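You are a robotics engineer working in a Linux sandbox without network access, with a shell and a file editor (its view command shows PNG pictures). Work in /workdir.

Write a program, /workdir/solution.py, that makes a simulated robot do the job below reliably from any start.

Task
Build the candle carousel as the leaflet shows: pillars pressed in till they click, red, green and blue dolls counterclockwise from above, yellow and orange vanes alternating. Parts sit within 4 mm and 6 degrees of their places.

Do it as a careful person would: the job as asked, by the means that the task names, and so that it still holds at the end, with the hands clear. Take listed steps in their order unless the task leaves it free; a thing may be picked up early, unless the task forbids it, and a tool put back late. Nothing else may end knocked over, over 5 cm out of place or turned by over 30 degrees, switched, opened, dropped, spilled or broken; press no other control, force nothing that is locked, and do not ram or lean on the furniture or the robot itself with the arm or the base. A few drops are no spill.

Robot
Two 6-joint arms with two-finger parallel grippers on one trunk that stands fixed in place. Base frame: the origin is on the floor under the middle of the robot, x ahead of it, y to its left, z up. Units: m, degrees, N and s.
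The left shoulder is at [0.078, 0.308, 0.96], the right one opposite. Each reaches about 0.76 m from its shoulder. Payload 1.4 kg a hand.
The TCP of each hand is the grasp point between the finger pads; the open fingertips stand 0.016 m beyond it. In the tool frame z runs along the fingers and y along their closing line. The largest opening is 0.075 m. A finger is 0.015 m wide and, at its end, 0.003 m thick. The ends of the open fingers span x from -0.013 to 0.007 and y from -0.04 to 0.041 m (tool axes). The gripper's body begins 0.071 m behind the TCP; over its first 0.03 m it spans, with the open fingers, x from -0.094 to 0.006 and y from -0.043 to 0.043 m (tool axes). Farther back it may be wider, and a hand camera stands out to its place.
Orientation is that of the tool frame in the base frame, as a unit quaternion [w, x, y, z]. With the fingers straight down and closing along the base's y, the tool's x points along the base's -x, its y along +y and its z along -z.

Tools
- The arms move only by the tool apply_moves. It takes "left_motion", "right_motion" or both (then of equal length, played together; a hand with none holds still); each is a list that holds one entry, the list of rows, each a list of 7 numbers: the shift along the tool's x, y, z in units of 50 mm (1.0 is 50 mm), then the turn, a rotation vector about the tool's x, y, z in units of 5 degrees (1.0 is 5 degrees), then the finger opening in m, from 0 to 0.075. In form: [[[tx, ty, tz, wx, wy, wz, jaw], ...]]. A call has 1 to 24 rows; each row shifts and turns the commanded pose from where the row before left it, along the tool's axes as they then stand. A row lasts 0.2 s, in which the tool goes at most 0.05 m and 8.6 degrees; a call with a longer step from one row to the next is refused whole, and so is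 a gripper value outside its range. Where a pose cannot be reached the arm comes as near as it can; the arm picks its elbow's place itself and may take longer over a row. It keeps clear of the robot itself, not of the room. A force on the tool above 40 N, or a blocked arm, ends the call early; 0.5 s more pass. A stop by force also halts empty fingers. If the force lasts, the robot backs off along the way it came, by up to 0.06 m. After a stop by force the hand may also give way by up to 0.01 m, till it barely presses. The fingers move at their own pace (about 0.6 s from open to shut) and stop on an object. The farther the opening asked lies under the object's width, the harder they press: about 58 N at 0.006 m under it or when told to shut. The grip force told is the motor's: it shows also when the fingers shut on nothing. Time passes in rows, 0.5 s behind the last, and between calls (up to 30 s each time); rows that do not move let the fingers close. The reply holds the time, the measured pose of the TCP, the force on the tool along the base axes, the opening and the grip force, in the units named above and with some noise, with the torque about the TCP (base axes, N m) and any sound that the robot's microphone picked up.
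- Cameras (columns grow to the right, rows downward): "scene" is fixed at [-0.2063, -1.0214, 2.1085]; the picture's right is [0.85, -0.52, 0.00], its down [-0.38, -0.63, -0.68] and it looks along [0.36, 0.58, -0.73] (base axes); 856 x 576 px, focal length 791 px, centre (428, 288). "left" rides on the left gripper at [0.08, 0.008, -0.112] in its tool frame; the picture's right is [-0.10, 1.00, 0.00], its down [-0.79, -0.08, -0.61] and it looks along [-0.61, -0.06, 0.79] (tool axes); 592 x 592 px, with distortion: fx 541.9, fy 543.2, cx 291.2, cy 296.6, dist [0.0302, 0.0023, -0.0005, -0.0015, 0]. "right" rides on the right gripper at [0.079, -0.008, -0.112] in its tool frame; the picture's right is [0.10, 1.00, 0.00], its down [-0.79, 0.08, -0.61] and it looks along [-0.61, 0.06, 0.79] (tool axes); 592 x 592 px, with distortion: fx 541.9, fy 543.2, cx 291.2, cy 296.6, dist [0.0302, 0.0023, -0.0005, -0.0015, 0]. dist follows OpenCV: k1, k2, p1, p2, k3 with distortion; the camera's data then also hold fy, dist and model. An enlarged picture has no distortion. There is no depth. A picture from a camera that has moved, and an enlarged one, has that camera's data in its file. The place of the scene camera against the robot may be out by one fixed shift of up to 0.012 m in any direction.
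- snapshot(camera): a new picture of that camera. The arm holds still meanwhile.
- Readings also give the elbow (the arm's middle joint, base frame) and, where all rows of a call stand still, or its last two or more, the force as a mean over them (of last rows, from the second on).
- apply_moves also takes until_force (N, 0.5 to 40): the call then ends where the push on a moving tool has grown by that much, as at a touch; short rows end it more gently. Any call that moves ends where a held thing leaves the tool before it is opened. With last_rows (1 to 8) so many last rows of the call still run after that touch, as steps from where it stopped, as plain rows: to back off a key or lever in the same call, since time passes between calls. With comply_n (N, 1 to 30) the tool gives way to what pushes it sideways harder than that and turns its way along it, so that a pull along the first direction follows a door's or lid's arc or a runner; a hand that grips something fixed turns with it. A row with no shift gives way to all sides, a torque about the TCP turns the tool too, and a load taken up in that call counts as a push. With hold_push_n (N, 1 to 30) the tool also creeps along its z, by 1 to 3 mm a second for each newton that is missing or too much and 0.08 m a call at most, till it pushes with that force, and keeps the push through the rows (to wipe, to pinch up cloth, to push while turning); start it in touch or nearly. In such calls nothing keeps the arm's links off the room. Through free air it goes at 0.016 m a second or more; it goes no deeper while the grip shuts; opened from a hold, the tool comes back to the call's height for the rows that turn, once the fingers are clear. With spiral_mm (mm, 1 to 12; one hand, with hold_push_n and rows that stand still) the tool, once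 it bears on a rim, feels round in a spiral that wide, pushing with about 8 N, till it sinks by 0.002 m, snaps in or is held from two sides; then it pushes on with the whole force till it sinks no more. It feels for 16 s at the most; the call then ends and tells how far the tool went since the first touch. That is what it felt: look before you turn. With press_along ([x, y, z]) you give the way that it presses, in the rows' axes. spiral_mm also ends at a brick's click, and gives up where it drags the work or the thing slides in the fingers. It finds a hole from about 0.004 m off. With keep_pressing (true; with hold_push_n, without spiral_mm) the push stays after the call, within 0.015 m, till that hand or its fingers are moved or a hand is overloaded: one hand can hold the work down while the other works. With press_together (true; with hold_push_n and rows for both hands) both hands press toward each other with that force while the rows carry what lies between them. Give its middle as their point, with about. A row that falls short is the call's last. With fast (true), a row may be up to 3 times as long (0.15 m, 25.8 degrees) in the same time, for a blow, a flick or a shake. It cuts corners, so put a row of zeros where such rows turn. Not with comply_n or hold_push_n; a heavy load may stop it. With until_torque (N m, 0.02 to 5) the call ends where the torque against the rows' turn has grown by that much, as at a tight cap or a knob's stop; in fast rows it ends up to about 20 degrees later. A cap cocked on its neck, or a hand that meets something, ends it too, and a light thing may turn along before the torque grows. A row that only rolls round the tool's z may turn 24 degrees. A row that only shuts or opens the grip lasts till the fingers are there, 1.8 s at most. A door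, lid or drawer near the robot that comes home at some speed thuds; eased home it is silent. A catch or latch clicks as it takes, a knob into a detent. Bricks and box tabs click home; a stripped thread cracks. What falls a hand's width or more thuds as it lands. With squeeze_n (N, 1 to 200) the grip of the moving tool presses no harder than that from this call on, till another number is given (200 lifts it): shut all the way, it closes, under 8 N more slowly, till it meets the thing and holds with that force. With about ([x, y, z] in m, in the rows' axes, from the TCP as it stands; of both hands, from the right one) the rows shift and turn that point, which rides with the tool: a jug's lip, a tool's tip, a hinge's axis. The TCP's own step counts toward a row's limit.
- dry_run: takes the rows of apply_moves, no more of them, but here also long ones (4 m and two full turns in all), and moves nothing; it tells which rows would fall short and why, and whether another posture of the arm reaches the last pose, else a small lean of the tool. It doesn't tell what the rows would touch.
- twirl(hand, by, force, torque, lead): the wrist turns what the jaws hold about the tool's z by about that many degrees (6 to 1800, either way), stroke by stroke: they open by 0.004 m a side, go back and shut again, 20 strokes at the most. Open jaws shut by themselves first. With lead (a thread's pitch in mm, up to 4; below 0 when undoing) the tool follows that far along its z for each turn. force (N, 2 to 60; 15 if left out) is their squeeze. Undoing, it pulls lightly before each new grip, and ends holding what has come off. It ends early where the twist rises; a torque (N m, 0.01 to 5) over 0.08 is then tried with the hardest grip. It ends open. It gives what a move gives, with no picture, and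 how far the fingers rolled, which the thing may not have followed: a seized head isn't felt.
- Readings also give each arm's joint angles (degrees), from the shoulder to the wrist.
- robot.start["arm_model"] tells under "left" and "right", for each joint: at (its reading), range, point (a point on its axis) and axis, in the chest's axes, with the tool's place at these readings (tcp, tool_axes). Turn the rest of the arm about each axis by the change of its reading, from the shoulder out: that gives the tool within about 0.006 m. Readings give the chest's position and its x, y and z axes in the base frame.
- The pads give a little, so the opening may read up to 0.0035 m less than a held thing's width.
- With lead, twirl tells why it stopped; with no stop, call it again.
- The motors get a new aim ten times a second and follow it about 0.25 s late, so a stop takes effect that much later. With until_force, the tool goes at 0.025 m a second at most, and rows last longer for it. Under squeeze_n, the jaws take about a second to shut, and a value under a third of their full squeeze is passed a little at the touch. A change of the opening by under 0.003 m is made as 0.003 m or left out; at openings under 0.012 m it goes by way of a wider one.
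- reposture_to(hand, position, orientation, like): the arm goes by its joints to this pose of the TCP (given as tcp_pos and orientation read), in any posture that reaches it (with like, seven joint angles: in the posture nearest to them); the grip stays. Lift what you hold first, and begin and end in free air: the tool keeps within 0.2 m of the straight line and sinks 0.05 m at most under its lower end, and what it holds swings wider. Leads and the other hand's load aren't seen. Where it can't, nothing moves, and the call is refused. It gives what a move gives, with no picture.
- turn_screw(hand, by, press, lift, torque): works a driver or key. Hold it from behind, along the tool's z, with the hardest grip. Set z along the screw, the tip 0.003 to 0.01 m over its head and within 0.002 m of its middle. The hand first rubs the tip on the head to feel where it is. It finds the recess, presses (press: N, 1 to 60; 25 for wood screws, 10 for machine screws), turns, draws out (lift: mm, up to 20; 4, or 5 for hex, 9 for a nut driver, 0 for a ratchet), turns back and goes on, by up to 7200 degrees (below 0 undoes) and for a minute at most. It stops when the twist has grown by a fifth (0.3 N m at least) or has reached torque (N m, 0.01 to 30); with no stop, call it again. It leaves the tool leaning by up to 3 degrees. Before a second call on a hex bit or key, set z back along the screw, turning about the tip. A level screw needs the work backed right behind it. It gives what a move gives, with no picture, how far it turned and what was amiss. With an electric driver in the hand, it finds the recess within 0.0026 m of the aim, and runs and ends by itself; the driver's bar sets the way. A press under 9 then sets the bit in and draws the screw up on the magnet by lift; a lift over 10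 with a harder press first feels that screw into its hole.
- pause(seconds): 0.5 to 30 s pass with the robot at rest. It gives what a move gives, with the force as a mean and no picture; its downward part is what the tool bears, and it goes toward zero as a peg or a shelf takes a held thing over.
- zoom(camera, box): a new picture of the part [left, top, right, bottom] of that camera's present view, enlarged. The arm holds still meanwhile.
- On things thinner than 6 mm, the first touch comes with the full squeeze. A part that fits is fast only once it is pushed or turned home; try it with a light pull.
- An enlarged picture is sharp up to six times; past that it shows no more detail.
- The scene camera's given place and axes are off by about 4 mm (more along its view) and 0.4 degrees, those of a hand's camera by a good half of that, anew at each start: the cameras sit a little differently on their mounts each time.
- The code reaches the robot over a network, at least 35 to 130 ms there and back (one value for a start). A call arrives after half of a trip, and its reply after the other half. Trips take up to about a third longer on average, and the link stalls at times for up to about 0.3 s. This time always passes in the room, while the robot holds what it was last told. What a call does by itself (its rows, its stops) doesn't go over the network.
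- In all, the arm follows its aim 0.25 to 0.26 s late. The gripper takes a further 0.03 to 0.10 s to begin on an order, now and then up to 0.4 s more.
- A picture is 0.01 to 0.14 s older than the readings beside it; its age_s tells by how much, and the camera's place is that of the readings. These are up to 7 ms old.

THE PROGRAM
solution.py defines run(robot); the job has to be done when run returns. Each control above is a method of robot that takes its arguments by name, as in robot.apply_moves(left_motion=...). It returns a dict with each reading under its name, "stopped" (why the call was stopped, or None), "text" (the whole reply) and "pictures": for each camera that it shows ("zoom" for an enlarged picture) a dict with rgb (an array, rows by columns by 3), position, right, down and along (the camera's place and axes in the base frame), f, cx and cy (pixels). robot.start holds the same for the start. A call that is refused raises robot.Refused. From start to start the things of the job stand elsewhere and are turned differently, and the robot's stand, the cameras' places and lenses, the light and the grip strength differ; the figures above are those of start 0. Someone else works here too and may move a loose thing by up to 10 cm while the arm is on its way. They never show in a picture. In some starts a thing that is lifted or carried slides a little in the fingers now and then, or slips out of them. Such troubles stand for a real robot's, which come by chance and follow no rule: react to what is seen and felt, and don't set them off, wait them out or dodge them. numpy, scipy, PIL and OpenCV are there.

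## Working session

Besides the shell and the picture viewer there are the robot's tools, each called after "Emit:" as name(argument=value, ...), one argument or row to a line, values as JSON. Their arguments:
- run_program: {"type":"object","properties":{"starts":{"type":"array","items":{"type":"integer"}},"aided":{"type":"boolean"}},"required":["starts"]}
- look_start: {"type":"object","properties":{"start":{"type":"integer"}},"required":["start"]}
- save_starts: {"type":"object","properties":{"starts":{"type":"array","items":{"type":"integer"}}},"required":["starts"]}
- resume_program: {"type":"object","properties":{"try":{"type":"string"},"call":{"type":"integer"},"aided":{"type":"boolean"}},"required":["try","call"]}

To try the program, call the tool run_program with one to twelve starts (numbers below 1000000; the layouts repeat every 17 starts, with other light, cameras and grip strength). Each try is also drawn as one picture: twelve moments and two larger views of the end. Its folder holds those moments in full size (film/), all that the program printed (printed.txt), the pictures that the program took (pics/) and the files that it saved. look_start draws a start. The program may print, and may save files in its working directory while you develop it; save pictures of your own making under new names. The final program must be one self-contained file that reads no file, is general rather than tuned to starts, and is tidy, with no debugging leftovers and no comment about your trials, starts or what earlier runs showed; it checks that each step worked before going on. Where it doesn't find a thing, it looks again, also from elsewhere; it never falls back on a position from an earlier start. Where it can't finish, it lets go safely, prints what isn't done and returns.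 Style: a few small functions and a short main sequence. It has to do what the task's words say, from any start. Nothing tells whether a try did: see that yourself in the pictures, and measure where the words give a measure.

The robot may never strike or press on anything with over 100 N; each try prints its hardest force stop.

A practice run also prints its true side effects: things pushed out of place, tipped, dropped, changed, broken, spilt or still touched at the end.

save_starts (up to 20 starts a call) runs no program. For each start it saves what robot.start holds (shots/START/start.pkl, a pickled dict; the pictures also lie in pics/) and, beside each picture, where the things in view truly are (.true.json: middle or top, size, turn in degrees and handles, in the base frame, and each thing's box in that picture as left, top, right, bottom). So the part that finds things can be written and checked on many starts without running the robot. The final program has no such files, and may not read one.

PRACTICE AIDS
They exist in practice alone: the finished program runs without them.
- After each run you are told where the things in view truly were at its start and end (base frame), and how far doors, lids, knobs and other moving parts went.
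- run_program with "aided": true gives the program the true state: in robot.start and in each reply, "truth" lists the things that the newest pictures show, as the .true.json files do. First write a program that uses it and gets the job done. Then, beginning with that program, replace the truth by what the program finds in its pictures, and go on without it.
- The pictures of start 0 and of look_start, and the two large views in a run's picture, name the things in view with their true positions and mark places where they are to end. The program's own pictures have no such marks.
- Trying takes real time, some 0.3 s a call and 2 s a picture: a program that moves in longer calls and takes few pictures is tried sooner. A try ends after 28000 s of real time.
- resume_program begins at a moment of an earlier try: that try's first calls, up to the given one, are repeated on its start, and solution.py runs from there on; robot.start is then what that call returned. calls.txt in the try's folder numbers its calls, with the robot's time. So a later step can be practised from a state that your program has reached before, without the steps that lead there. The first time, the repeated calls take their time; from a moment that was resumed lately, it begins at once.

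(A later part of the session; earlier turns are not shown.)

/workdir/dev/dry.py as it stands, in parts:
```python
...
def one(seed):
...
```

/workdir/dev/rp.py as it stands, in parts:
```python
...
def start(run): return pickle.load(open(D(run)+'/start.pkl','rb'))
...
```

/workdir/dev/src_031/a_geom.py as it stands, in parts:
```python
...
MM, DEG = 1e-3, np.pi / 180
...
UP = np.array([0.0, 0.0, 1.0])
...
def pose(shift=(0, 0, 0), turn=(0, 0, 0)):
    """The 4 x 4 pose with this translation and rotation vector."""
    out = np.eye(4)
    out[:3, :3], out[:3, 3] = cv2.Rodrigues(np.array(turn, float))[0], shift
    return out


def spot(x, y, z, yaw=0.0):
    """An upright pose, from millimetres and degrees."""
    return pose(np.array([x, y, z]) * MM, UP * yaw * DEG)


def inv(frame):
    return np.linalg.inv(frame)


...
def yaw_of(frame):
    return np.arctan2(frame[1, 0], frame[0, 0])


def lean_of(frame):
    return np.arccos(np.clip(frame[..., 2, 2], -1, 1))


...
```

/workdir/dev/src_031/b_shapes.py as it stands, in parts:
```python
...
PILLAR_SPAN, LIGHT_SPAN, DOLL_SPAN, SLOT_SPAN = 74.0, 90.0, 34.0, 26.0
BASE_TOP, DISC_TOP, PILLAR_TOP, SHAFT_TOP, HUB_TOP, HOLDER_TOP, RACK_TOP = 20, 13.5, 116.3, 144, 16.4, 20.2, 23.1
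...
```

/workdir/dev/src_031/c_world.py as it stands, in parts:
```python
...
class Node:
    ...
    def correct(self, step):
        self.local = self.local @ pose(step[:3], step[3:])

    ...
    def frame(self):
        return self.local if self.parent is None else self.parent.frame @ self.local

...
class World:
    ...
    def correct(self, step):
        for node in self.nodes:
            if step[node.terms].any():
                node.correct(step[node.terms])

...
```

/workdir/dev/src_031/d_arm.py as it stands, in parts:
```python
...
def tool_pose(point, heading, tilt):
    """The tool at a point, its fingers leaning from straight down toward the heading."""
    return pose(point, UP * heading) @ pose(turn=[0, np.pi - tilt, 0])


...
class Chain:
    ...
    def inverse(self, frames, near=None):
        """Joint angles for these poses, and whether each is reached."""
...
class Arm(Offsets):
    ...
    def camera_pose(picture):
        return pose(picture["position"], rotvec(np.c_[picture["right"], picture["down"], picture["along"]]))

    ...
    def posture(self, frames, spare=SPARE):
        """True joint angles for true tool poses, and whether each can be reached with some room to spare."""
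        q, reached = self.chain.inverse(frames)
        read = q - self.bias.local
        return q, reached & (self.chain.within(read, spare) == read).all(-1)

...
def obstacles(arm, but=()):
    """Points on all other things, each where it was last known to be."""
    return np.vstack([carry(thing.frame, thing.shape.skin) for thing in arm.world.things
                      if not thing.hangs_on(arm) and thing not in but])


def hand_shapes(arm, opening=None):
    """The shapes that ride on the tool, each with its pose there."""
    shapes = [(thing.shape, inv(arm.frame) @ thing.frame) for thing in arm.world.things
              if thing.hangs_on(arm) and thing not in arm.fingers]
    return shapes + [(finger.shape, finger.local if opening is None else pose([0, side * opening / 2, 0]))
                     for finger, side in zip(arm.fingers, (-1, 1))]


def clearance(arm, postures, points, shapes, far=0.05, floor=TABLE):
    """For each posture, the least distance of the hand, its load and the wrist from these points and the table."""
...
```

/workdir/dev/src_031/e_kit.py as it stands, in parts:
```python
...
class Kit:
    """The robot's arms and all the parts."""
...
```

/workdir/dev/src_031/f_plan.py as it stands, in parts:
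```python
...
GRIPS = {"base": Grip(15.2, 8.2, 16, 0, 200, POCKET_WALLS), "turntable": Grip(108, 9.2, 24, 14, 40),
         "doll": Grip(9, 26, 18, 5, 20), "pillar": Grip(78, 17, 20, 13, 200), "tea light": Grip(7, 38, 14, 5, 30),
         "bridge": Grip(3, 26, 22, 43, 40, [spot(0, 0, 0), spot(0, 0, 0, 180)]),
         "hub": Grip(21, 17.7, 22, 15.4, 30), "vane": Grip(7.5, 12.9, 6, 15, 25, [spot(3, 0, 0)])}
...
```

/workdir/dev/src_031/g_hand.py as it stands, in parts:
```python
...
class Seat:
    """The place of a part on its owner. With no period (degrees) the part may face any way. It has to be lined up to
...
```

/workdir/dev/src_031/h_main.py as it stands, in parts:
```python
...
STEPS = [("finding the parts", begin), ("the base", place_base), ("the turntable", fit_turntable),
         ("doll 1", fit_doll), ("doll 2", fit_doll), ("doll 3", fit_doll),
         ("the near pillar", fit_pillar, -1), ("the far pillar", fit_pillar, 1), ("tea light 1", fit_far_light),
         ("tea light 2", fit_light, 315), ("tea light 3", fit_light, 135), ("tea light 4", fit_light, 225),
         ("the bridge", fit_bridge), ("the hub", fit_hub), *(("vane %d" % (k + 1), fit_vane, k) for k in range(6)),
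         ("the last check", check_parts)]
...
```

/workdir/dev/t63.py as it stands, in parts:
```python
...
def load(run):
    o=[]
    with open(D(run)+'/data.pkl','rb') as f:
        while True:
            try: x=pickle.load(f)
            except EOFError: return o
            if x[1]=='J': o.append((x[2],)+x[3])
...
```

```bash
cd /workdir/dev; cat rp.py; cat /workdir/src/e_kit.py; cat dry.py
```

```text
from harness import *
import harness
from view import grid
harness.log=core.log=lambda *a,**k:None
def D(run): return glob.glob('/workdir/runs/'+run)[0]
@functools.cache
def recs(run):
    o=[]
    with open(D(run)+'/rec.pkl','rb') as f:
        while True:
            try: o.append(pickle.load(f))
            except EOFError: return o
def pic(run,n):
    N=[r[0] for r in recs(run) if r[1] in('snapshot','zoom')];f=sorted(glob.glob(D(run)+'/pics/*.png'),key=lambda f:int(f.split('/')[-1].split('_')[0]))[N.index(n)-len(N)][:-4];p=json.load(open(f+'.json'));p['rgb']=cv2.imread(f+'.png')[...,::-1];return p,[r[2]['camera'] for r in recs(run) if r[0]==n][0]
def start(run): return pickle.load(open(D(run)+'/start.pkl','rb'))
def state(run,n):
    k=undump(D(run)+'/st/%04d.pkl'%n);p,h=pic(run,n);return k,View(p,getattr(k,h).camera)
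def replay(run):
    class R: start=globals()['start'](run)
    kit=Kit(R);yield kit
    for n,name,k,r in recs(run):
        if name=='apply_moves': (kit.left if 'left_motion' in k else kit.right).read(r)
        elif name=='snapshot':
            a=getattr(kit,k['camera']);p,_=pic(run,n);a.moved_to(a.chain.inverse(a.camera_pose(p)@inv(a.mount),a.q)[0]);v=View(p,a.camera);v.fits=[];v.n=n;v.arm=a;yield v
def alltruth(run):
    T={}
    for n,name,k,r in recs(run):
        for t in r.get('truth',[]): T[(t['name'],tuple(t['centre']))]=t
    return list(T.values())
def errs(kit,T):
    o=[]
    for t in kit.world.things:
        if t.found and t.name not in('finger','palm','camera','holder','rack'):
            nm=t.name.replace(' doll',' c');C=[x for x in T if nm in x['name']]
            p=t.place if nm!='vane' else carry(t.frame,np.array([.0395,0,0]))
            if C:
                x=min(C,key=lambda x:np.linalg.norm((x['centre']-p)[:2]));e=(p-x['centre'])[:2]*1e3
                o.append('%s %.0f,%.0f'%(t.name[:4],*e)+('/%.0f'%wrap(yaw_of(t.frame)/DEG-x['yaw'],{'hub':60}.get(nm,180)) if nm in('base','hub','bridge') else ''))
    return ' '.join(o)


# ---------------------------------------------------------------- finding the parts

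HAND = "finger", "palm", "camera"
ASKEW = spread(1, 0.15, 0.15, 0.5)  # the drift of a thing that has fallen
LEANS = [np.eye(4)] + [pose(turn=turned([20 * DEG, 0, 0], way)) for way in range(0, 360, 60)]


class Part(Thing):
    """A thing of the kit, and how it is picked out on the table: by a patch (colour, height, radius) that lies so far
    ahead of its origin, give or take the slip (all in mm), and by the yaws or the period (degrees) to try."""

    def __init__(self, world, name, shape, patch, yaws=(0,), period=None, slip=8, ahead=0, on=()):
        super().__init__(world, name, shape)
        self.patch, self.yaws, self.period, self.slip, self.ahead = patch, yaws, period, slip, ahead
        self.settle(*on or (None, self.local, spread(1, yaw=0.5 * bool(period or len(yaws) > 1))))


class Kit:
    """The robot's arms and all the parts."""

    def __init__(self, robot):
        world = self.world = World()
        self.arms = self.left, self.right = Arm(world, robot, "left"), Arm(world, robot, "right")
        self.left.other, self.right.other = self.right, self.left
        turns = np.array([0, -20, 20, -40, 40, -60, 60, -80, 80])
        self.base = Part(world, "base", BASE, ("wood", 20, 100), [-90], 180, 25)
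        self.holder = Part(world, "holder", HOLDER, ("white", 34, 55), turns - 90, slip=12)
        self.rack = Part(world, "rack", RACK, ("vane", 35, 100), turns[:5], slip=40, ahead=50)
        self.bridge = Part(world, "bridge", BRIDGE, ("green", 15, 40), turns - 90, slip=35)
        self.hub = Part(world, "hub", HUB, ("wood", 16, 39), period=60)
        self.dolls = [Part(world, colour + " doll", doll_shape(colour), (colour, 26, 18)) for colour in ("red", "green", "blue")]
        self.lights = [Part(world, "tea light", LIGHT, ("white", 15, 18), slip=4) for _ in range(4)]
        self.turntable = Part(world, "turntable", TURNTABLE, self.holder.patch, slip=12,
                              on=(self.holder, spot(0, 0, HOLDER_TOP), spread(0.3, 0.4, 0.4)))
        self.pillars = [Part(world, "pillar", PILLAR, ("red", 9, 12), on=(self.holder, spot(x, 0, HOLDER_TOP), spread(0.4, 0.4, 0.7)))
                        for x in (150, 95)]
        self.vanes = [Part(world, "vane", vane_shape("vane"), ("vane", 15, 20), range(0, 360, 24), ahead=50,
                           on=(self.rack, spot(0, y, RACK_TOP) @ pose(turn=[0, DEG, 0]), spread(0.4, 0.4, 1, 1)))
                      for y in range(125, -126, -50)]
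        self.tints = np.zeros(6)

    def missing(self):
        return [thing for thing in self.world.things if thing.parent is None and not thing.found]


def candidates(view, thing):
    """Places in a picture that have the thing's colour and that no other known thing accounts for."""
    places, eye = view.blobs(*thing.patch), view.camera.place
    ground = eye + (places - eye) * (TABLE + 2 * MM - eye[2]) / (places[:, 2:] - eye[2])
    others = [other for other in view.world.things if other.found and other.name not in HAND and not other.hangs_on(thing)
              and (thing.fell is None or other.shape not in (BASE, HOLDER, RACK))]
    return places[~view.hidden(ground, view.project(ground), others)]


def guesses(view, thing, near):
    """The ways in which a thing may lie, each with how far off it may be: as it lay before, flat on the table or,
    close to where it fell, askew on whatever it met."""
    def frames(about):
        found = [place for place in places if about is None or np.linalg.norm((place - about)[:2]) < 0.13 + thing.ahead * MM]
        return [pose([*place[:2], TABLE], UP * yaw) @ spot(-thing.ahead, 0, 0) for yaw in yaws for place in found[:3]]

    places, ways = candidates(view, thing), [(thing.lay, spread(2, 2, 2, 5))] if thing.lay else []
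    yaws = [yaw_of(thing.frame)] if thing.period and len(thing.family()) > 1 else np.radians(thing.yaws)
    if thing.shape.points[:, 2].min() > -MM:
        flat = [(frame, thing.slip) for frame in frames(near)] + [(thing.frame, 40)] * int(thing.place.any() and thing.slip > 10)
        ways += [((None, frame, thing.drift * [1, 1, 0, 0, 0, 1]), spread(slip, slip, 90, 5)) for frame, slip in flat]
    if thing.fell is not None:
        fallen = [shifted(frame, UP * 0.015) @ lean for frame in [thing.frame] + frames(thing.place) for lean in LEANS]
        ways += [((None, frame, ASKEW), spread(max(thing.slip, 12), 12, 7, 6)) for frame in [thing.fell] + fallen]
    return ways


def seek(view, thing, near=None):
    """Looks for a thing anywhere in a picture, or within a hand's width of a place. It counts as found only if the
    picture shows most of it where it fits best."""
    world, family = view.world, thing.family()
    least = 0.62 if len(family) == 1 else 0.52 if thing.place.any() else 0.58
    before, known, best = ((None, thing.local, thing.drift), world.save()), thing.found, (least, None)
    for member in family:
        member.found = True
    for lay, within in guesses(view, thing, near):
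        world.restore(before[1])
        thing.settle(*lay)
        thing.loosen(spread(0, 0.1, 0.05) + 100 * thing.drift)
        if view.shows(family) < (0.5 if thing.slip > 10 else 0.68) or (view.fit(thing, 0.35, family, within) or 0) < 0.35:
            continue
        if thing.period and len(family) == 1:
            view.spin(thing, thing.period / 2)
        thing.loosen((30 if thing.drift is ASKEW else 3) * thing.drift)
        share = (view.fit(thing, 0.35, family) or 0) + 0.15 * (thing.parent is not None) - 0.08 * (thing.drift is ASKEW)
        if share > best[0]:
            best = share, (lay, world.save()) if view.shows(family) > 0.65 else None
        if best[0] > 0.8:
            break
    lay, state = best[1] or before
    thing.settle(*lay)
    world.restore(state)
    for member in family:
        member.found = known or best[1] is not None
    thing.built_in &= not thing.found or thing.parent is not None
    return best[1] is not None


def track(view, wanted=(), others=None):
    """Fits the wanted things, and before them the others that the picture shows well. Gives the share seen of each."""
    things = [thing for thing in others or view.world.things if thing.found and thing.name not in HAND and thing not in wanted]
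    sizes = {thing: view.outline(thing)[3].sum() for thing in things}
    things = [thing for thing in sorted(things, key=sizes.get, reverse=True)
              if sizes[thing] > 100 or (sizes[thing] > 20 and view.shows([thing]) > 0.6)]
    return {thing: view.fit(thing, 0.5 if thing in wanted else 0.55) or 0 for thing in things + list(wanted)}


def lookout(arm, x, y):
    """A tool pose high over this place, looking outward from the shoulder and as steeply down as the arm allows."""
    shoulder = arm.chain.points[0]
    frames = np.array([tool_pose([x, y, 1.01], np.arctan2(y - shoulder[1], x - shoulder[0]), tilt * DEG) for tilt in range(4, 50, 2)])
    return frames[arm.posture(frames)[1].argmax()]


def scan(kit, view):
    """Gives up the loose things that a picture should show and does not, and looks in it for all that are missing."""
    track(view)
    for thing in [thing for thing in kit.world.things if thing.parent is None]:
        family = [member for member in thing.family() if member.found]
        if thing.found and view.shows(family) > 0.7 and (view.fit(thing, np.inf, family) or 1) < 0.4 + 0.1 * (len(family) > 1):
            log('NOTE given up', thing.name)
            thing.lose()
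        if not thing.found:
            seek(view, thing)
    kit.tints += [view.tint(vane) if vane.found else 0 for vane in kit.vanes]


def survey(kit):
    """Looks over the table from above until every part is found."""
    elsewhere = np.random.default_rng().uniform(-0.025, 0.025, (3, 2)) + [(0.41, 0.2), (0.38, 0.45), (0.27, 0.23)]
    for places in ([(0.38, 0.12), (0.43, 0.32), (0.26, 0.32)], elsewhere):
        for arm in [arm for arm in kit.arms if not arm.held]:
            for x, y in places:
                travel(arm, lookout(arm, x, arm.sign * y))
                view = arm.view()
                view.fit(arm.fingers[0], 0.65, arm.fingers)
                scan(kit, view)
        if not kit.missing() and (np.abs(kit.tints) > 20).sum() >= 5:
            return
    raise Failed("not found: " + ", ".join(thing.name for thing in kit.missing()))
"""kinematic dry run of the whole build: dry.py seeds..."""
from rp import *
import core as c
def truth(k,s,rng,move):
    T={(t['name'],tuple(t['centre'])):t for f in glob.glob(f'../shots/{s}/pics/*.true.json') for t in json.load(open(f))['things']};T=list(T.values())
    g=lambda n:[t for t in T if n in t['name']]
    def far(p):
        o=[]
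        for t in T:
            l=carry(inv(spot(t['centre'][0]*1e3,t['centre'][1]*1e3,0,t['yaw'])),np.r_[p,0])[:2]
            if 'turntable' in t['name']: o.append(np.linalg.norm(np.maximum(np.abs(l-[.065,0])-[.115,.03],0)))
            o.append(np.linalg.norm(l)-t['size'][0]/2 if abs(t['size'][0]-t['size'][1])<.003 else np.linalg.norm(np.maximum(np.abs(l)-np.array(t['size'][:2])/2,0)))
        return min(o)
    for n,cnt,lo,hi,r in(('red carousel doll',1,(.45,.19),(.6,.3),.04),('blue carousel doll',1,(.45,.19),(.6,.3),.04),('tea light',4,(.51,-.3),(.66,-.11),.045),('rotor hub',1,(.55,.36),(.66,.49),.06)):
        while len(g(n))<cnt:
            p=rng.uniform(lo,hi);r*=.999
            if far(p)>r: T.append(dict(name=n,centre=[*p,.75],size=[.03,.03,.03],yaw=0))
    off=rng.normal(0,4,2)
    P=lambda t:spot(t['centre'][0]*1e3+off[0],t['centre'][1]*1e3+off[1],740,t['yaw'])
    for t,n in [(k.base,'base'),(k.bridge,'bridge'),(k.hub,'hub'),(k.holder,'turntable')]+[(d,d.name.split()[0]+' carousel doll') for d in k.dolls]: t.local=P(g(n)[0])
    assert len(g('tea'))==4 and len(g('vane'))==6,(len(g('tea')),len(g('vane')))
    for l,t in zip(k.lights,g('tea')): l.local=P(t)
    V=sorted(g('vane'),key=lambda t:-t['centre'][1]);R=np.array([(P(t)@spot(-39.5,0,0))[:3,3] for t in V]);d=R[0]-R[-1]
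    k.rack.local=pose(R.mean(0),UP*(np.arctan2(d[1],d[0])-np.pi/2))
    k.tints=np.array([100. if 'yellow' in t['name'] else -100. for t in V])
    for t in k.world.things: t.found=True
LOG=[]
def follow(s,postures,force=None):
    s.q=s.aim=np.array(postures[-1])-s.bias.local-s.local;s.rows+=len(postures)+4;return True
def set_jaw(s,o,**k):
    s.jaw=s.gap=o
    for f,side in zip(s.fingers,(-1,1)): f.local=pose([0,side*o/2,0])
def grab(a,part,grip): set_jaw(a,grip.width)
Arm.follow=follow;Arm.set_jaw=set_jaw;Arm.rows=0;c.grab=grab;c.look=lambda *a,**k:None;c.press_home=lambda *a:None;c.refit=lambda *a:True
_ease_in=c.ease_in
def ease_in(arm,part,seat,aside):
    c.line_up(arm,part,seat,aside);arm.glide(seat.facing(part.frame)@inv(part.local));return True
c.ease_in=ease_in
_drag=c.drag
def drag(arm,thing,way,force=0):
    _drag(arm,thing,way,force);LOG.append('drag')
    thing.correct(np.r_[RNG.normal(0,.004,2)*(thing.parent is None),0,0,0,RNG.normal(0,3*DEG)*(not arm.held)])
c.drag=drag
_leave=c.leave
def leave(arm,part,seat):
    _leave(arm,part,seat)
    if part.shape in(HUB,TURNTABLE): part.correct(np.r_[np.zeros(5),RNG.uniform(-1,1)])
c.leave=leave
_cg=c.choose_grasp
def lg(*a,**k):
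    if a[0]=='  plan': LOG.append('%s%.0f'%('-' if a[1] is None else 'LR'[a[1][0]],a[2])+('' if a[1] is None else 't%d'%a[1][3]))
c.log=lg
def one(seed):
    global RNG
    s=seed%17;RNG=np.random.default_rng(seed);LOG.clear()
    class R: start=pickle.load(open(f'../shots/{s}/start.pkl','rb'))
    k=Kit(R)
    for a in k.arms: a.bias.local=RNG.multivariate_normal(np.zeros(6),k.world.cov[a.bias.terms,a.bias.terms])*.8
    c.survey=lambda k:truth(k,s,RNG,0)
    L=[x[1:] for x in c.STEPS]
    t=time.time()
    for x in L:
        LOG.append('|'+x[0].__name__.split('_')[-1][:2])
        try: x[0](k,*x[1:])
        except Failed as e: LOG.append('FAILED %s'%e);pickle.dump(0,open('/dev/null','wb'));one.k=k;break
    print(seed,' '.join(LOG),'%.0fs'%(time.time()-t),flush=True);return k
if __name__=='__main__':
    for seed in sys.argv[1:]: one(int(seed))
```

```bash
cd /workdir/dev; python3 build.py >/dev/null; cat > t90.py <<'E'
from rp import *
class R: start=pickle.load(open('../shots/1028/start.pkl','rb'))
k=Kit(R);a=k.left
fs=sorted(glob.glob('../runs/032_start1028/pics/*_left.json'),key=lambda f:int(f.split('/')[-1].split('_')[0]))
np.set_printoptions(precision=1,suppress=True,linewidth=200)
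print(a.chain.limits/DEG)
for f in fs:
    n=int(f.split('/')[-1].split('_')[0])
    if not(n>=124 and (n<260 or n>470 or n%5==0)): continue
    p=json.load(open(f));fr=a.camera_pose(p)@inv(a.mount);q=a.chain.inverse(fr)[0]
    print(n,fr[:3,3]*1e3,'tilt %.1f'%(180-lean_of(fr)/DEG),'head %.1f'%(np.arctan2(fr[1,2],fr[0,2])/DEG),q/DEG)
E
python3 t90.py; cat /workdir/src/c_world.py | sed -n 1,175p
```

```text
[[-148.  -88.   24.  -88.    2. -118.]
 [ 173.  118.  175.   88.  178.  118.]]
124 [508.  202.3 792.4] tilt 50.0 head -1.8 [ 15.3  31.4 126.4 -26.9 100.3   7.7]
127 [439.5  14.7 817.2] tilt 49.5 head -34.3 [ 37.8  29.1 121.5 -20.1  92.7   0.5]
130 [445.5   9.7 810. ] tilt 50.9 head -34.9 [ 37.6  31.4 121.1 -23.3  92.2   0.9]
133 [444.7   8.5 810.9] tilt 50.9 head -35.8 [ 37.6  31.3 121.1 -23.3  91.4   0.9]
137 [440.4  11.4 796.1] tilt 49.0 head -35.9 [ 37.5  33.1 121.  -23.1  91.2   0.9]
141 [414.5  29.9 830. ] tilt 49.6 head -35.7 [ 37.8  22.2 128.8 -20.6  91.6   1.1]
170 [476.2 375.1 810.1] tilt 44.8 head -48.1 [-21.   31.7 110.2  18.6  48.8 -65.6]
172 [491.2 357.  785.1] tilt 44.8 head -48.1 [-17.8  36.3 109.9  11.7  50.  -61.3]
174 [499.2 347.1 777.1] tilt 44.8 head -47.8 [-16.   38.  109.5   8.9  50.8 -59.3]
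177 [503.8 339.7 767.6] tilt 44.5 head -48.1 [-14.7  39.8 109.    7.   51.4 -58.1]
181 [501.2 338.9 782.6] tilt 44.0 head -49.2 [-14.7  37.6 108.   11.4  51.3 -58.2]
185 [435.1  -0.6 818.1] tilt 44.4 head 0.0 [ 46.1  35.2 104.2   6.5 120.3  35.4]
188 [443.4   1.8 810.9] tilt 37.2 head -1.4 [ 42.9  38.2  97.4  14.7 113.7  36.4]
191 [449.1   2.4 815.2] tilt 36.6 head -2.9 [ 41.9  38.2  96.1  15.7 112.   36.2]
194 [453.5   0.2 821.1] tilt 35.4 head -5.2 [ 41.   38.3  94.2  17.6 109.8  36.4]
198 [453.    0.8 821.2] tilt 35.1 head -5.2 [ 40.9  38.3  94.1  17.9 109.6  36.4]
201 [452.4   2.3 821.1] tilt 35.0 head -4.7 [ 40.9  38.2  94.1  18.3 109.8  36.3]
204 [452.8   1.6 821. ] tilt 35.1 head -4.9 [ 40.9  38.3  94.1  18.1 109.8  36.3]
207 [452.8   3.5 821. ] tilt 35.0 head -4.1 [ 40.9  38.2  94.1  18.4 110.1  36.3]
210 [458.2  -0.8 818.5] tilt 36.2 head -4.0 [ 41.1  39.3  93.4  17.1 110.9  36.4]
214 [459.4  -1.1 819.6] tilt 36.4 head -3.9 [ 41.1  39.3  93.2  17.1 111.   36.3]
217 [461.4   0.3 823.3] tilt 34.5 head -3.3 [ 40.5  40.1  90.   21.2 110.1  36.1]
220 [466.6  -2.3 822.3] tilt 36.9 head -3.8 [ 40.7  40.   91.4  17.6 111.1  36.2]
223 [464.6  -2.2 822. ] tilt 36.0 head -4.1 [ 40.6  40.   91.   18.6 110.4  36.7]
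226 [462.5  -1.7 821.8] tilt 35.7 head -4.2 [ 40.6  39.8  91.5  18.7 110.3  36.9]
230 [461.   -1.7 820.9] tilt 35.4 head -4.7 [ 40.6  39.7  91.8  18.7 109.8  37. ]
233 [460.1   1.  819.6] tilt 35.4 head -3.7 [ 40.6  39.6  92.3  18.5 110.3  36.8]
236 [458.3   0.7 819.3] tilt 34.8 head -4.5 [ 40.5  39.5  92.3  18.9 109.6  36.8]
239 [458.6   1.2 819.1] tilt 35.0 head -4.5 [ 40.5  39.4  92.6  18.5 109.7  36.8]
242 [457.7   2.  818.8] tilt 34.9 head -4.0 [ 40.5  39.4  92.6  18.7 109.9  36.8]
245 [456.7   3.3 818.4] tilt 34.7 head -3.5 [ 40.5  39.3  92.7  19.  110.1  36.8]
249 [456.    4.6 818. ] tilt 34.7 head -2.8 [ 40.6  39.3  92.8  19.3 110.4  36.8]
252 [455.8   4.8 817.4] tilt 34.2 head -3.7 [ 40.4  39.3  92.7  19.4 109.6  36.3]
255 [456.    4.1 818.1] tilt 34.3 head -4.1 [ 40.4  39.2  92.8  19.2 109.4  36.3]
258 [456.4   4.  818.2] tilt 34.4 head -4.0 [ 40.4  39.2  92.8  19.1 109.6  36.2]
280 [457.    4.7 818.9] tilt 33.4 head -4.8 [ 39.9  39.5  91.9  20.3 108.5  35.8]
290 [457.    5.9 818.4] tilt 32.9 head -5.3 [ 39.7  39.6  91.7  20.7 107.9  35.2]
305 [464.8   8.6 820.6] tilt 33.4 head -6.4 [ 38.6  39.6  91.3  19.9 107.   34.6]
315 [470.3   4.2 818.7] tilt 34.8 head -5.6 [ 39.   40.7  90.4  18.8 108.3  34.6]
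340 [474.5   5.1 818.7] tilt 34.5 head -1.0 [ 39.1  42.1  87.5  21.9 110.5  38.7]
365 [470.5   5.5 816.9] tilt 33.5 head 1.2 [ 39.4  42.6  86.6  24.1 111.1  40.5]
375 [469.5   4.6 811.8] tilt 33.1 head 2.1 [ 39.6  43.6  85.9  24.6 111.3  40.5]
390 [465.3   8.3 815.9] tilt 31.9 head 4.3 [ 39.7  43.3  84.8  27.7 111.5  40.5]
415 [467.6   6.7 814.5] tilt 33.0 head 4.1 [ 39.9  43.4  85.3  26.2 112.2  40.5]
440 [469.5   6.8 812.1] tilt 31.8 head 7.9 [ 39.9  45.6  81.5  30.3 113.   43.1]
455 [469.7   5.5 816. ] tilt 31.2 head 6.7 [ 39.6  45.3  81.   31.1 112.   43.1]
465 [467.8   9.1 812.5] tilt 30.6 head 7.9 [ 39.5  45.5  81.2  31.4 112.   42.8]
471 [471.8   6.4 815.1] tilt 31.6 head 5.0 [ 39.3  44.8  82.3  29.1 111.5  42.5]
474 [472.2   9.1 811.7] tilt 30.9 head 5.6 [ 38.9  45.4  81.8  29.7 111.1  42. ]
477 [475.   10.6 811.4] tilt 30.7 head 5.4 [ 38.5  45.8  81.2  29.9 110.7  41.6]
480 [474.1   9.3 809.2] tilt 29.6 head 3.3 [ 38.1  46.   81.1  29.9 109.   41.1]
483 [478.    8.3 814.5] tilt 30.9 head 2.9 [ 38.2  45.4  81.3  29.  109.7  41.2]
486 [476.5  10.1 810.3] tilt 29.6 head 3.1 [ 37.9  46.1  80.6  30.1 108.9  40.3]
490 [475.3  11.9 810.6] tilt 28.2 head 2.9 [ 37.5  46.5  79.5  31.8 107.9  39.7]
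493 [476.9  10.3 811.2] tilt 27.7 head 0.1 [ 37.1  46.6  79.2  31.5 106.4  38.9]
496 [485.7  14.9 811. ] tilt 28.2 head 1.2 [ 36.3  47.5  77.7  31.8 106.7  37.8]
499 [493.2   6.1 826.3] tilt 29.2 head -5.6 [ 35.8  46.5  76.3  31.4 104.2  36.8]
502 [497.5  10.1 826.4] tilt 28.5 head -5.3 [ 35.2  47.5  74.4  33.  103.8  34.9]
506 [515.8  20.1 828.2] tilt 29.6 head -5.9 [ 33.1  48.5  72.4  32.3 103.   33.1]
# ---------------------------------------------------------------- what is known, and how well

class Node:
    """A frame that hangs on another one, with six error terms in the filter."""

    def __init__(self, world, parent=None, local=np.eye(4), spread=np.zeros(6)):
        self.world, self.terms = world, slice(6 * len(world.nodes), 6 * len(world.nodes) + 6)
        world.nodes.append(self)
        world.cov = np.pad(world.cov, (0, 6))
        self.hang(parent, local, spread)

    def hang(self, parent, local, spread):
        """Starts anew at this pose on the parent, forgetting what was known."""
        self.parent, self.local = parent, local
        self.world.cov[self.terms], self.world.cov[:, self.terms] = 0, 0
        self.loosen(spread)

    def loosen(self, spread):
        self.world.cov[self.terms, self.terms] += np.diag(np.square(spread))

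    def correct(self, step):
        self.local = self.local @ pose(step[:3], step[3:])

    @property
    def frame(self):
        return self.local if self.parent is None else self.parent.frame @ self.local

    @property
    def place(self):
        return self.frame[:3, 3]

    def twists(self, about):
        """How each error term of the filter shifts and turns this frame, seen at a point."""
        out = np.zeros((6, len(self.world.cov))) if self.parent is None else self.parent.twists(about)
        frame = self.frame
        axes = frame[:3, :3]
        out[:3, self.terms] = np.c_[axes, np.cross(axes.T, about - frame[:3, 3]).T]
        out[3:, self.terms] = np.c_[np.zeros((3, 3)), axes]
        return out

    def hangs_on(self, node):
        return self is node or (self.parent is not None and self.parent.hangs_on(node))


def spread(across, height=0.0, lean=0.0, yaw=0.0):
    """Six standard deviations, from millimetres and degrees."""
    return np.array([across * MM, across * MM, height * MM, lean * DEG, lean * DEG, yaw * DEG])


class Thing(Node):
    """A node with a shape. It counts in pictures and plans once it has been found. Its drift is how far it may lie
    from its rest in a seat or rack; with no rest, how far it may shift from one picture to the next."""

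    def __init__(self, world, name, shape, parent=None, local=np.eye(4), drift=np.zeros(6)):
        super().__init__(world)
        self.name, self.shape = name, shape
        self.lay = self.fell = None  # how it lay before it was taken or missed; the frame from which it may have fallen
        self.settle(parent, local, drift)
        self.found = self.built_in = False
        self.tried = []  # tool poses from which it was to be taken before
        self.spun = 0  # degrees either way by which it may have turned unseen; so long its holes are left out of fits
        world.things.append(self)

    def settle(self, parent, local, drift):
        """From now on it lies at this pose: on a thing, in a hand or, with no parent, on the table."""
        self.hang(parent, local, drift)
        self.drift, self.rest = drift, local if isinstance(parent, Thing) else None

    def shake(self, share):
        """Makes ready for a new picture. Of a thing at rest, only how it is turned is remembered."""
        drift = self.drift * share
        if self.rest is not None:
            play = slice(self.terms.start, self.terms.stop - 1)
            self.world.cov[play], self.world.cov[:, play], drift[:5] = 0, 0, self.drift[:5]
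            self.local = self.rest @ pose(turn=UP * yaw_of(inv(self.rest) @ self.local))
        self.loosen(drift)

    def lose(self):
        """From now on this thing, with all that it carries, has to be looked for."""
        if isinstance(self.parent, Thing):
            self.lay = self.parent, self.local, self.drift
        if self.parent or self.fell is not None:
            self.fell = self.frame
        self.settle(None, pose([*self.place[:2], TABLE], UP * yaw_of(self.frame)), spread(1, yaw=0.5))
        for member in self.family():
            member.found = False

    def family(self):
        return [thing for thing in self.world.things if thing.hangs_on(self)]

    def root(self):
        """The thing on the table or in a hand that carries this one."""
        return self.parent.root() if isinstance(self.parent, Thing) else self


class World:
    def __init__(self):
        self.nodes, self.things, self.cov = [], [], np.zeros((0, 0))

    def correct(self, step):
        for node in self.nodes:
            if step[node.terms].any():
                node.correct(step[node.terms])

    def narrow(self, terms, error):
        """Takes it as known that these sums of error terms are 0, give or take so much."""
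        shared = terms @ self.cov
        self.cov -= shared.T @ np.linalg.solve(shared @ terms.T + error ** 2 * np.eye(len(terms)), shared)

    def save(self):
        return self.cov.copy(), [node.local for node in self.nodes]

    def restore(self, saved):
        self.cov = saved[0].copy()
        for node, local in zip(self.nodes, saved[1]):
            node.local = local


# ---------------------------------------------------------------- seeing

SHADE = np.array([-0.04, 0, -0.066])  # round this point of the hand, things are too dark to show their colour


class View:
    """One picture, and the fitting of shapes to it."""

    def __init__(self, picture, camera):
        self.camera, self.world = camera, camera.world
        self.focal, self.centre = picture["f"], np.array([picture["cx"], picture["cy"]])
        rgb = np.ascontiguousarray(picture["rgb"], np.uint8)
        self.size = np.array(rgb.shape[1::-1])
        if "dist" in picture:
            lens, ideal = (np.array([[self.focal, 0, self.centre[0]], [0, fy, self.centre[1]], [0, 0, 1]])
                           for fy in (picture.get("fy", self.focal), self.focal))
            maps = cv2.initUndistortRectifyMap(lens, np.array(picture["dist"], float), None, ideal,
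                                               rgb.shape[1::-1], cv2.CV_32FC1)
            rgb = cv2.remap(rgb, *maps, cv2.INTER_CUBIC, borderMode=cv2.BORDER_REPLICATE)
        even = rgb * camera.gains
        even += np.clip((rgb - np.float32(235)) / 15, 0, 1) * (even.max(2, keepdims=True) - even)  # a full channel may be brighter
        self.rgb = cv2.GaussianBlur(np.minimum(even, 1), (0, 0), 0.8)
        self.lab = cv2.cvtColor(self.rgb, cv2.COLOR_RGB2Lab) * np.float32([0.7, 1, 1])
        hue, saturation, value = cv2.split(cv2.cvtColor(self.rgb, cv2.COLOR_RGB2HSV))
        likeness = [np.exp(-0.5 * (wrap(hue - mean, 360) / width) ** 4) * np.clip((saturation - least) / 0.15 + 0.5, 0, 1)
                    for mean, width, least in filter(None, COLOURS.values())]
        likeness += [np.clip((0.22 - saturation) / 0.1, 0, 1) * np.clip(value / 0.2 - 2, 0, 1)] + [np.ones_like(hue)] * 2
        self.likeness, self.blurred = np.dstack([np.uint8(255 * share) for share in likeness]), {}

    def project(self, points, frame=None):
        seen = carry(inv(self.camera.frame) if frame is None else frame, points)
        return self.centre + self.focal * seen[..., :2] / np.maximum(seen[..., 2:], 0.01)

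    def hidden(self, points, pixels, things, owner=None):
        """Which of these points lie behind one of the things."""
        out, eye = np.zeros(len(points), bool), self.camera.frame
        for thing in things if len(points) else []:
            frame = thing.frame
            to_eye, to_thing = inv(eye) @ frame, inv(frame)
            margin = -0.2 * MM if thing is owner else 0.6 * MM
            for corners, planes in thing.shape.hulls:
                outline = self.project(corners, to_eye)
                near = np.flatnonzero(~out & (pixels > outline.min(0) - 4).all(1) & (pixels < outline.max(0) + 4).all(1))
                if len(near):
                    start = planes[:, :3] @ carry(to_thing, eye[:3, 3]) + planes[:, 3] - margin
                    slope = carry(to_thing, points[near]) @ planes[:, :3].T + planes[:, 3] - margin - start
                    cross = -start / np.where(slope == 0, 1e-12, slope)
                    enter, leave = np.where(slope < 0, cross, 0).max(1), np.where(slope >= 0, cross, 1).min(1)
                    out[near] = (enter < leave) & ((leave < 1) | (thing is not owner))
        return out

    def outline(self, thing):
        """Visible edge points of a thing: their places, outward normals in the picture, colours and weights."""
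        shape, frame = thing.shape, thing.frame
        to_eye = inv(self.camera.frame) @ frame
        sight = inv(to_eye)[:3, 3] - shape.points
        first, second = (sight * shape.first).sum(1) > 0, (sight * shape.second).sum(1) > 0
```

```bash
cd /workdir/dev; cat harness.py | head -70; ls ../runs/029_start680 ../runs | head -40; cat > t91.py <<'E'
from dry import *
import dry
c.STEPS[:]=c.STEPS[:3]
k=one(1028)
a=k.left;d=k.dolls[1];g=GRIPS['doll']
k.turntable.correct(np.r_[np.zeros(5),np.pi-yaw_of(k.turntable.frame)])
seat=Seat(k.turntable,spot(DOLL_SPAN,0,DISC_TOP-5))
print(seat.frame[:3,3])
pts=obstacles(a,[d]+k.right.parts);pts=pts[pts[:,2]>seat.frame[2,3]+g.tips]
for head in (-60,-36,-12,0,12,36):
  o=[]
  for tilt in (52,48,44,40,37,34):
    t=tilt*DEG
    fr=pose(seat.frame[:3,3])@tool_pose(UP*(9+6.1*np.sin(t)+6*np.cos(t))*MM,head*DEG,t)@spot(0,0,-10)
    q=a.posture(fr[None])[0]
    o.append(clearance(a,q,pts,hand_shapes(a,g.opening),0.03,0)[0]/MM)
  print(head,np.round(o,1))
E
python3 t91.py; for s in 1024 1035; do grep -B3 -A1 reposture ../runs/032_start$s/calls.txt | tr '\n' ';'; echo; done; grep -c reposture ../runs/03[02]_*/calls.txt
```

```text
"""dev only: logging, checkpoints"""
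import sys,os,pickle,glob,time,json,traceback,functools
os.environ['OPENBLAS_NUM_THREADS']='1'
import numpy as np,cv2
cv2.setNumThreads(1)
import core
from core import *
np.set_printoptions(precision=1,suppress=True,linewidth=200)
S=type('S',(),dict(calls=0,t=0.,truth={},pics=0,f=None,kit=None,depth=0,rec=[],t0=time.time(),view=None))
def log(*a,side=None,data=None):
    if data is not None:
        with open('data.pkl','ab') as f: pickle.dump((S.calls,a[0].strip(),side,data),f)
    if str(a[0]).strip()=='C': return
    if S.f is None: S.f=open('log.txt','a',buffering=1)
    print('%4d %6.1f '%(S.calls,S.t)+' '*S.depth+' '.join(str(x) for x in a),file=S.f)
core.log=log
class Stop(BaseException): pass
S.cap=9999
class Proxy:
    def __init__(s,r): s.r,s.start,s.Refused=r,r.start,r.Refused
    def __getattr__(s,n):
        def call(**k):
            flush()
            if S.t>S.cap: raise Stop()
            r=getattr(s.r,n)(**k);S.calls+=1;S.t=r.get('time',S.t);S.last=r
            if r.get('pictures'): S.pics+=1
            if r.get('truth'): S.truth=r['truth']
            if r.get('stopped') or 'out of reach' in r['text']: log('STOPPED',r['stopped'] or 'out of reach')
            snd=[l for l in r.get('text','').split('\n') if 'sound' in l.lower() or 'heard' in l.lower()]
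            if snd: log('SOUND',snd)
            with open('rec.pkl','ab') as f: pickle.dump((S.calls,n,k,{a:b for a,b in r.items() if a!='pictures'}),f)
            return r
        return call
def things():
    t=S.truth
    return t['things'] if isinstance(t,dict) and 'things' in t else t
def overlay(v,s=1.5):
    im=cv2.resize((v.rgb[...,::-1]*255).astype(np.uint8),None,fx=s,fy=s,interpolation=cv2.INTER_CUBIC)
    for t in v.world.things:
        if t.found and t.name not in('palm','camera'):
            X,n,c,w=v.outline(t)
            for a,b in zip(((v.project(X)+.5)*s-.5)[::2],w[::2]): cv2.circle(im,(int(a[0]*8),int(a[1]*8)),6,(255,255,0) if b==1 else (255,0,255),-1,cv2.LINE_AA,3)
    return im
def flush():
    if S.view is not None:
        v,n=S.view;S.view=None
        if v.fits: log('  fits',' '.join(v.fits))
        if S.draw:
            os.makedirs('ov',exist_ok=True);im=overlay(v);cv2.putText(im,str(n),(8,30),0,1,(255,255,255),2);cv2.imwrite('ov/%04d.jpg'%n,im,[1,88])
S.draw=True
_view=Arm.view
def view(s,point=None):
    v=_view(s,point);v.fits=[];S.view=(v,S.calls)
    os.makedirs('st',exist_ok=True);dump(S.kit,'st/%04d.pkl'%S.calls,small=True)
    return v
Arm.view=view
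_fit=View.fit
def fit(s,t,least=.5,*a,**k):
    p=t.place.copy();r=_fit(s,t,least,*a,**k)
    if hasattr(s,'fits') and least>.3 : s.fits.append('%s:%s'%(t.name.replace(' ','')[:6],'-' if r is None else '%.2f'%r))
    return r
View.fit=fit
class P(pickle.Pickler):
    def persistent_id(s,o):
        if isinstance(o,Proxy): return 'robot'
        if o is s.kit.left.lens or o is s.kit.right.lens: return 'lens'+('left' if o is s.kit.left.lens else 'right')
        if isinstance(o,Shape): return 'shape'+str([t.shape for t in s.kit.world.things].index(o))
class U(pickle.Unpickler):
    def find_class(s,m,n): return super().find_class(m,'Part' if n=='Loose' else n)
    def persistent_load(s,i): return s.robot if i=='robot' else getattr(s.fresh,i[4:]).lens if i.startswith('lens') else s.fresh.world.things[int(i[5:])].shape
../runs:
002_start1
003_start16
004_start16
005_start13
006_start13
007_start13
008_start13
009_start0
009_start1
009_start10
009_start11
009_start12
009_start14
009_start15
009_start3
010_start1
010_start13
010_start20
010_start44
011_start0
011_start16
011_start2
011_start5
012_start0
012_start5
013_start0
013_start5
014_start0
014_start1
014_start13
014_start5
015_start0
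015_start13
016_start13
017_start13
018_start0
018_start1
018_start13
018_start5
1028 |be |ba drag |tu L11t4 3s
[0.4 0.  0.8]
-60 [  5.4   3.2  -2.9  -6.8 -10.2 -14. ]
-36 [14.7 11.8  6.6  0.9 -3.9 -8.4]
-12 [20.4 17.5 11.5  4.6  0.4 -4.1]
0 [21.2 18.2 12.   5.1  1.1 -3.6]
12 [20.8 17.5 11.6  4.8  0.7 -3.8]
36 [15.  11.9  4.9  1.  -3.8 -8.3]

383 630.0 s snapshot;384 630.5 s zoom;385 634.2 s apply_moves;386 635.0 s reposture_to;387 636.3 s apply_moves;388 637.1 s reposture_to;389 643.0 s apply_moves;
../runs/030_start850/calls.txt:0
../runs/030_start851/calls.txt:0
../runs/030_start853/calls.txt:0
../runs/030_start854/calls.txt:0
../runs/030_start856/calls.txt:0
../runs/030_start858/calls.txt:0
../runs/030_start859/calls.txt:0
../runs/030_start860/calls.txt:0
../runs/030_start863/calls.txt:0
../runs/030_start864/calls.txt:0
../runs/030_start865/calls.txt:0
../runs/030_start866/calls.txt:0
../runs/032_start1022/calls.txt:0
../runs/032_start1024/calls.txt:0
../runs/032_start1025/calls.txt:0
../runs/032_start1026/calls.txt:0
../runs/032_start1027/calls.txt:0
../runs/032_start1028/calls.txt:10
../runs/032_start1029/calls.txt:0
../runs/032_start1031/calls.txt:0
../runs/032_start1032/calls.txt:0
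../runs/032_start1034/calls.txt:0
../runs/032_start1035/calls.txt:2
../runs/032_start1036/calls.txt:1
```

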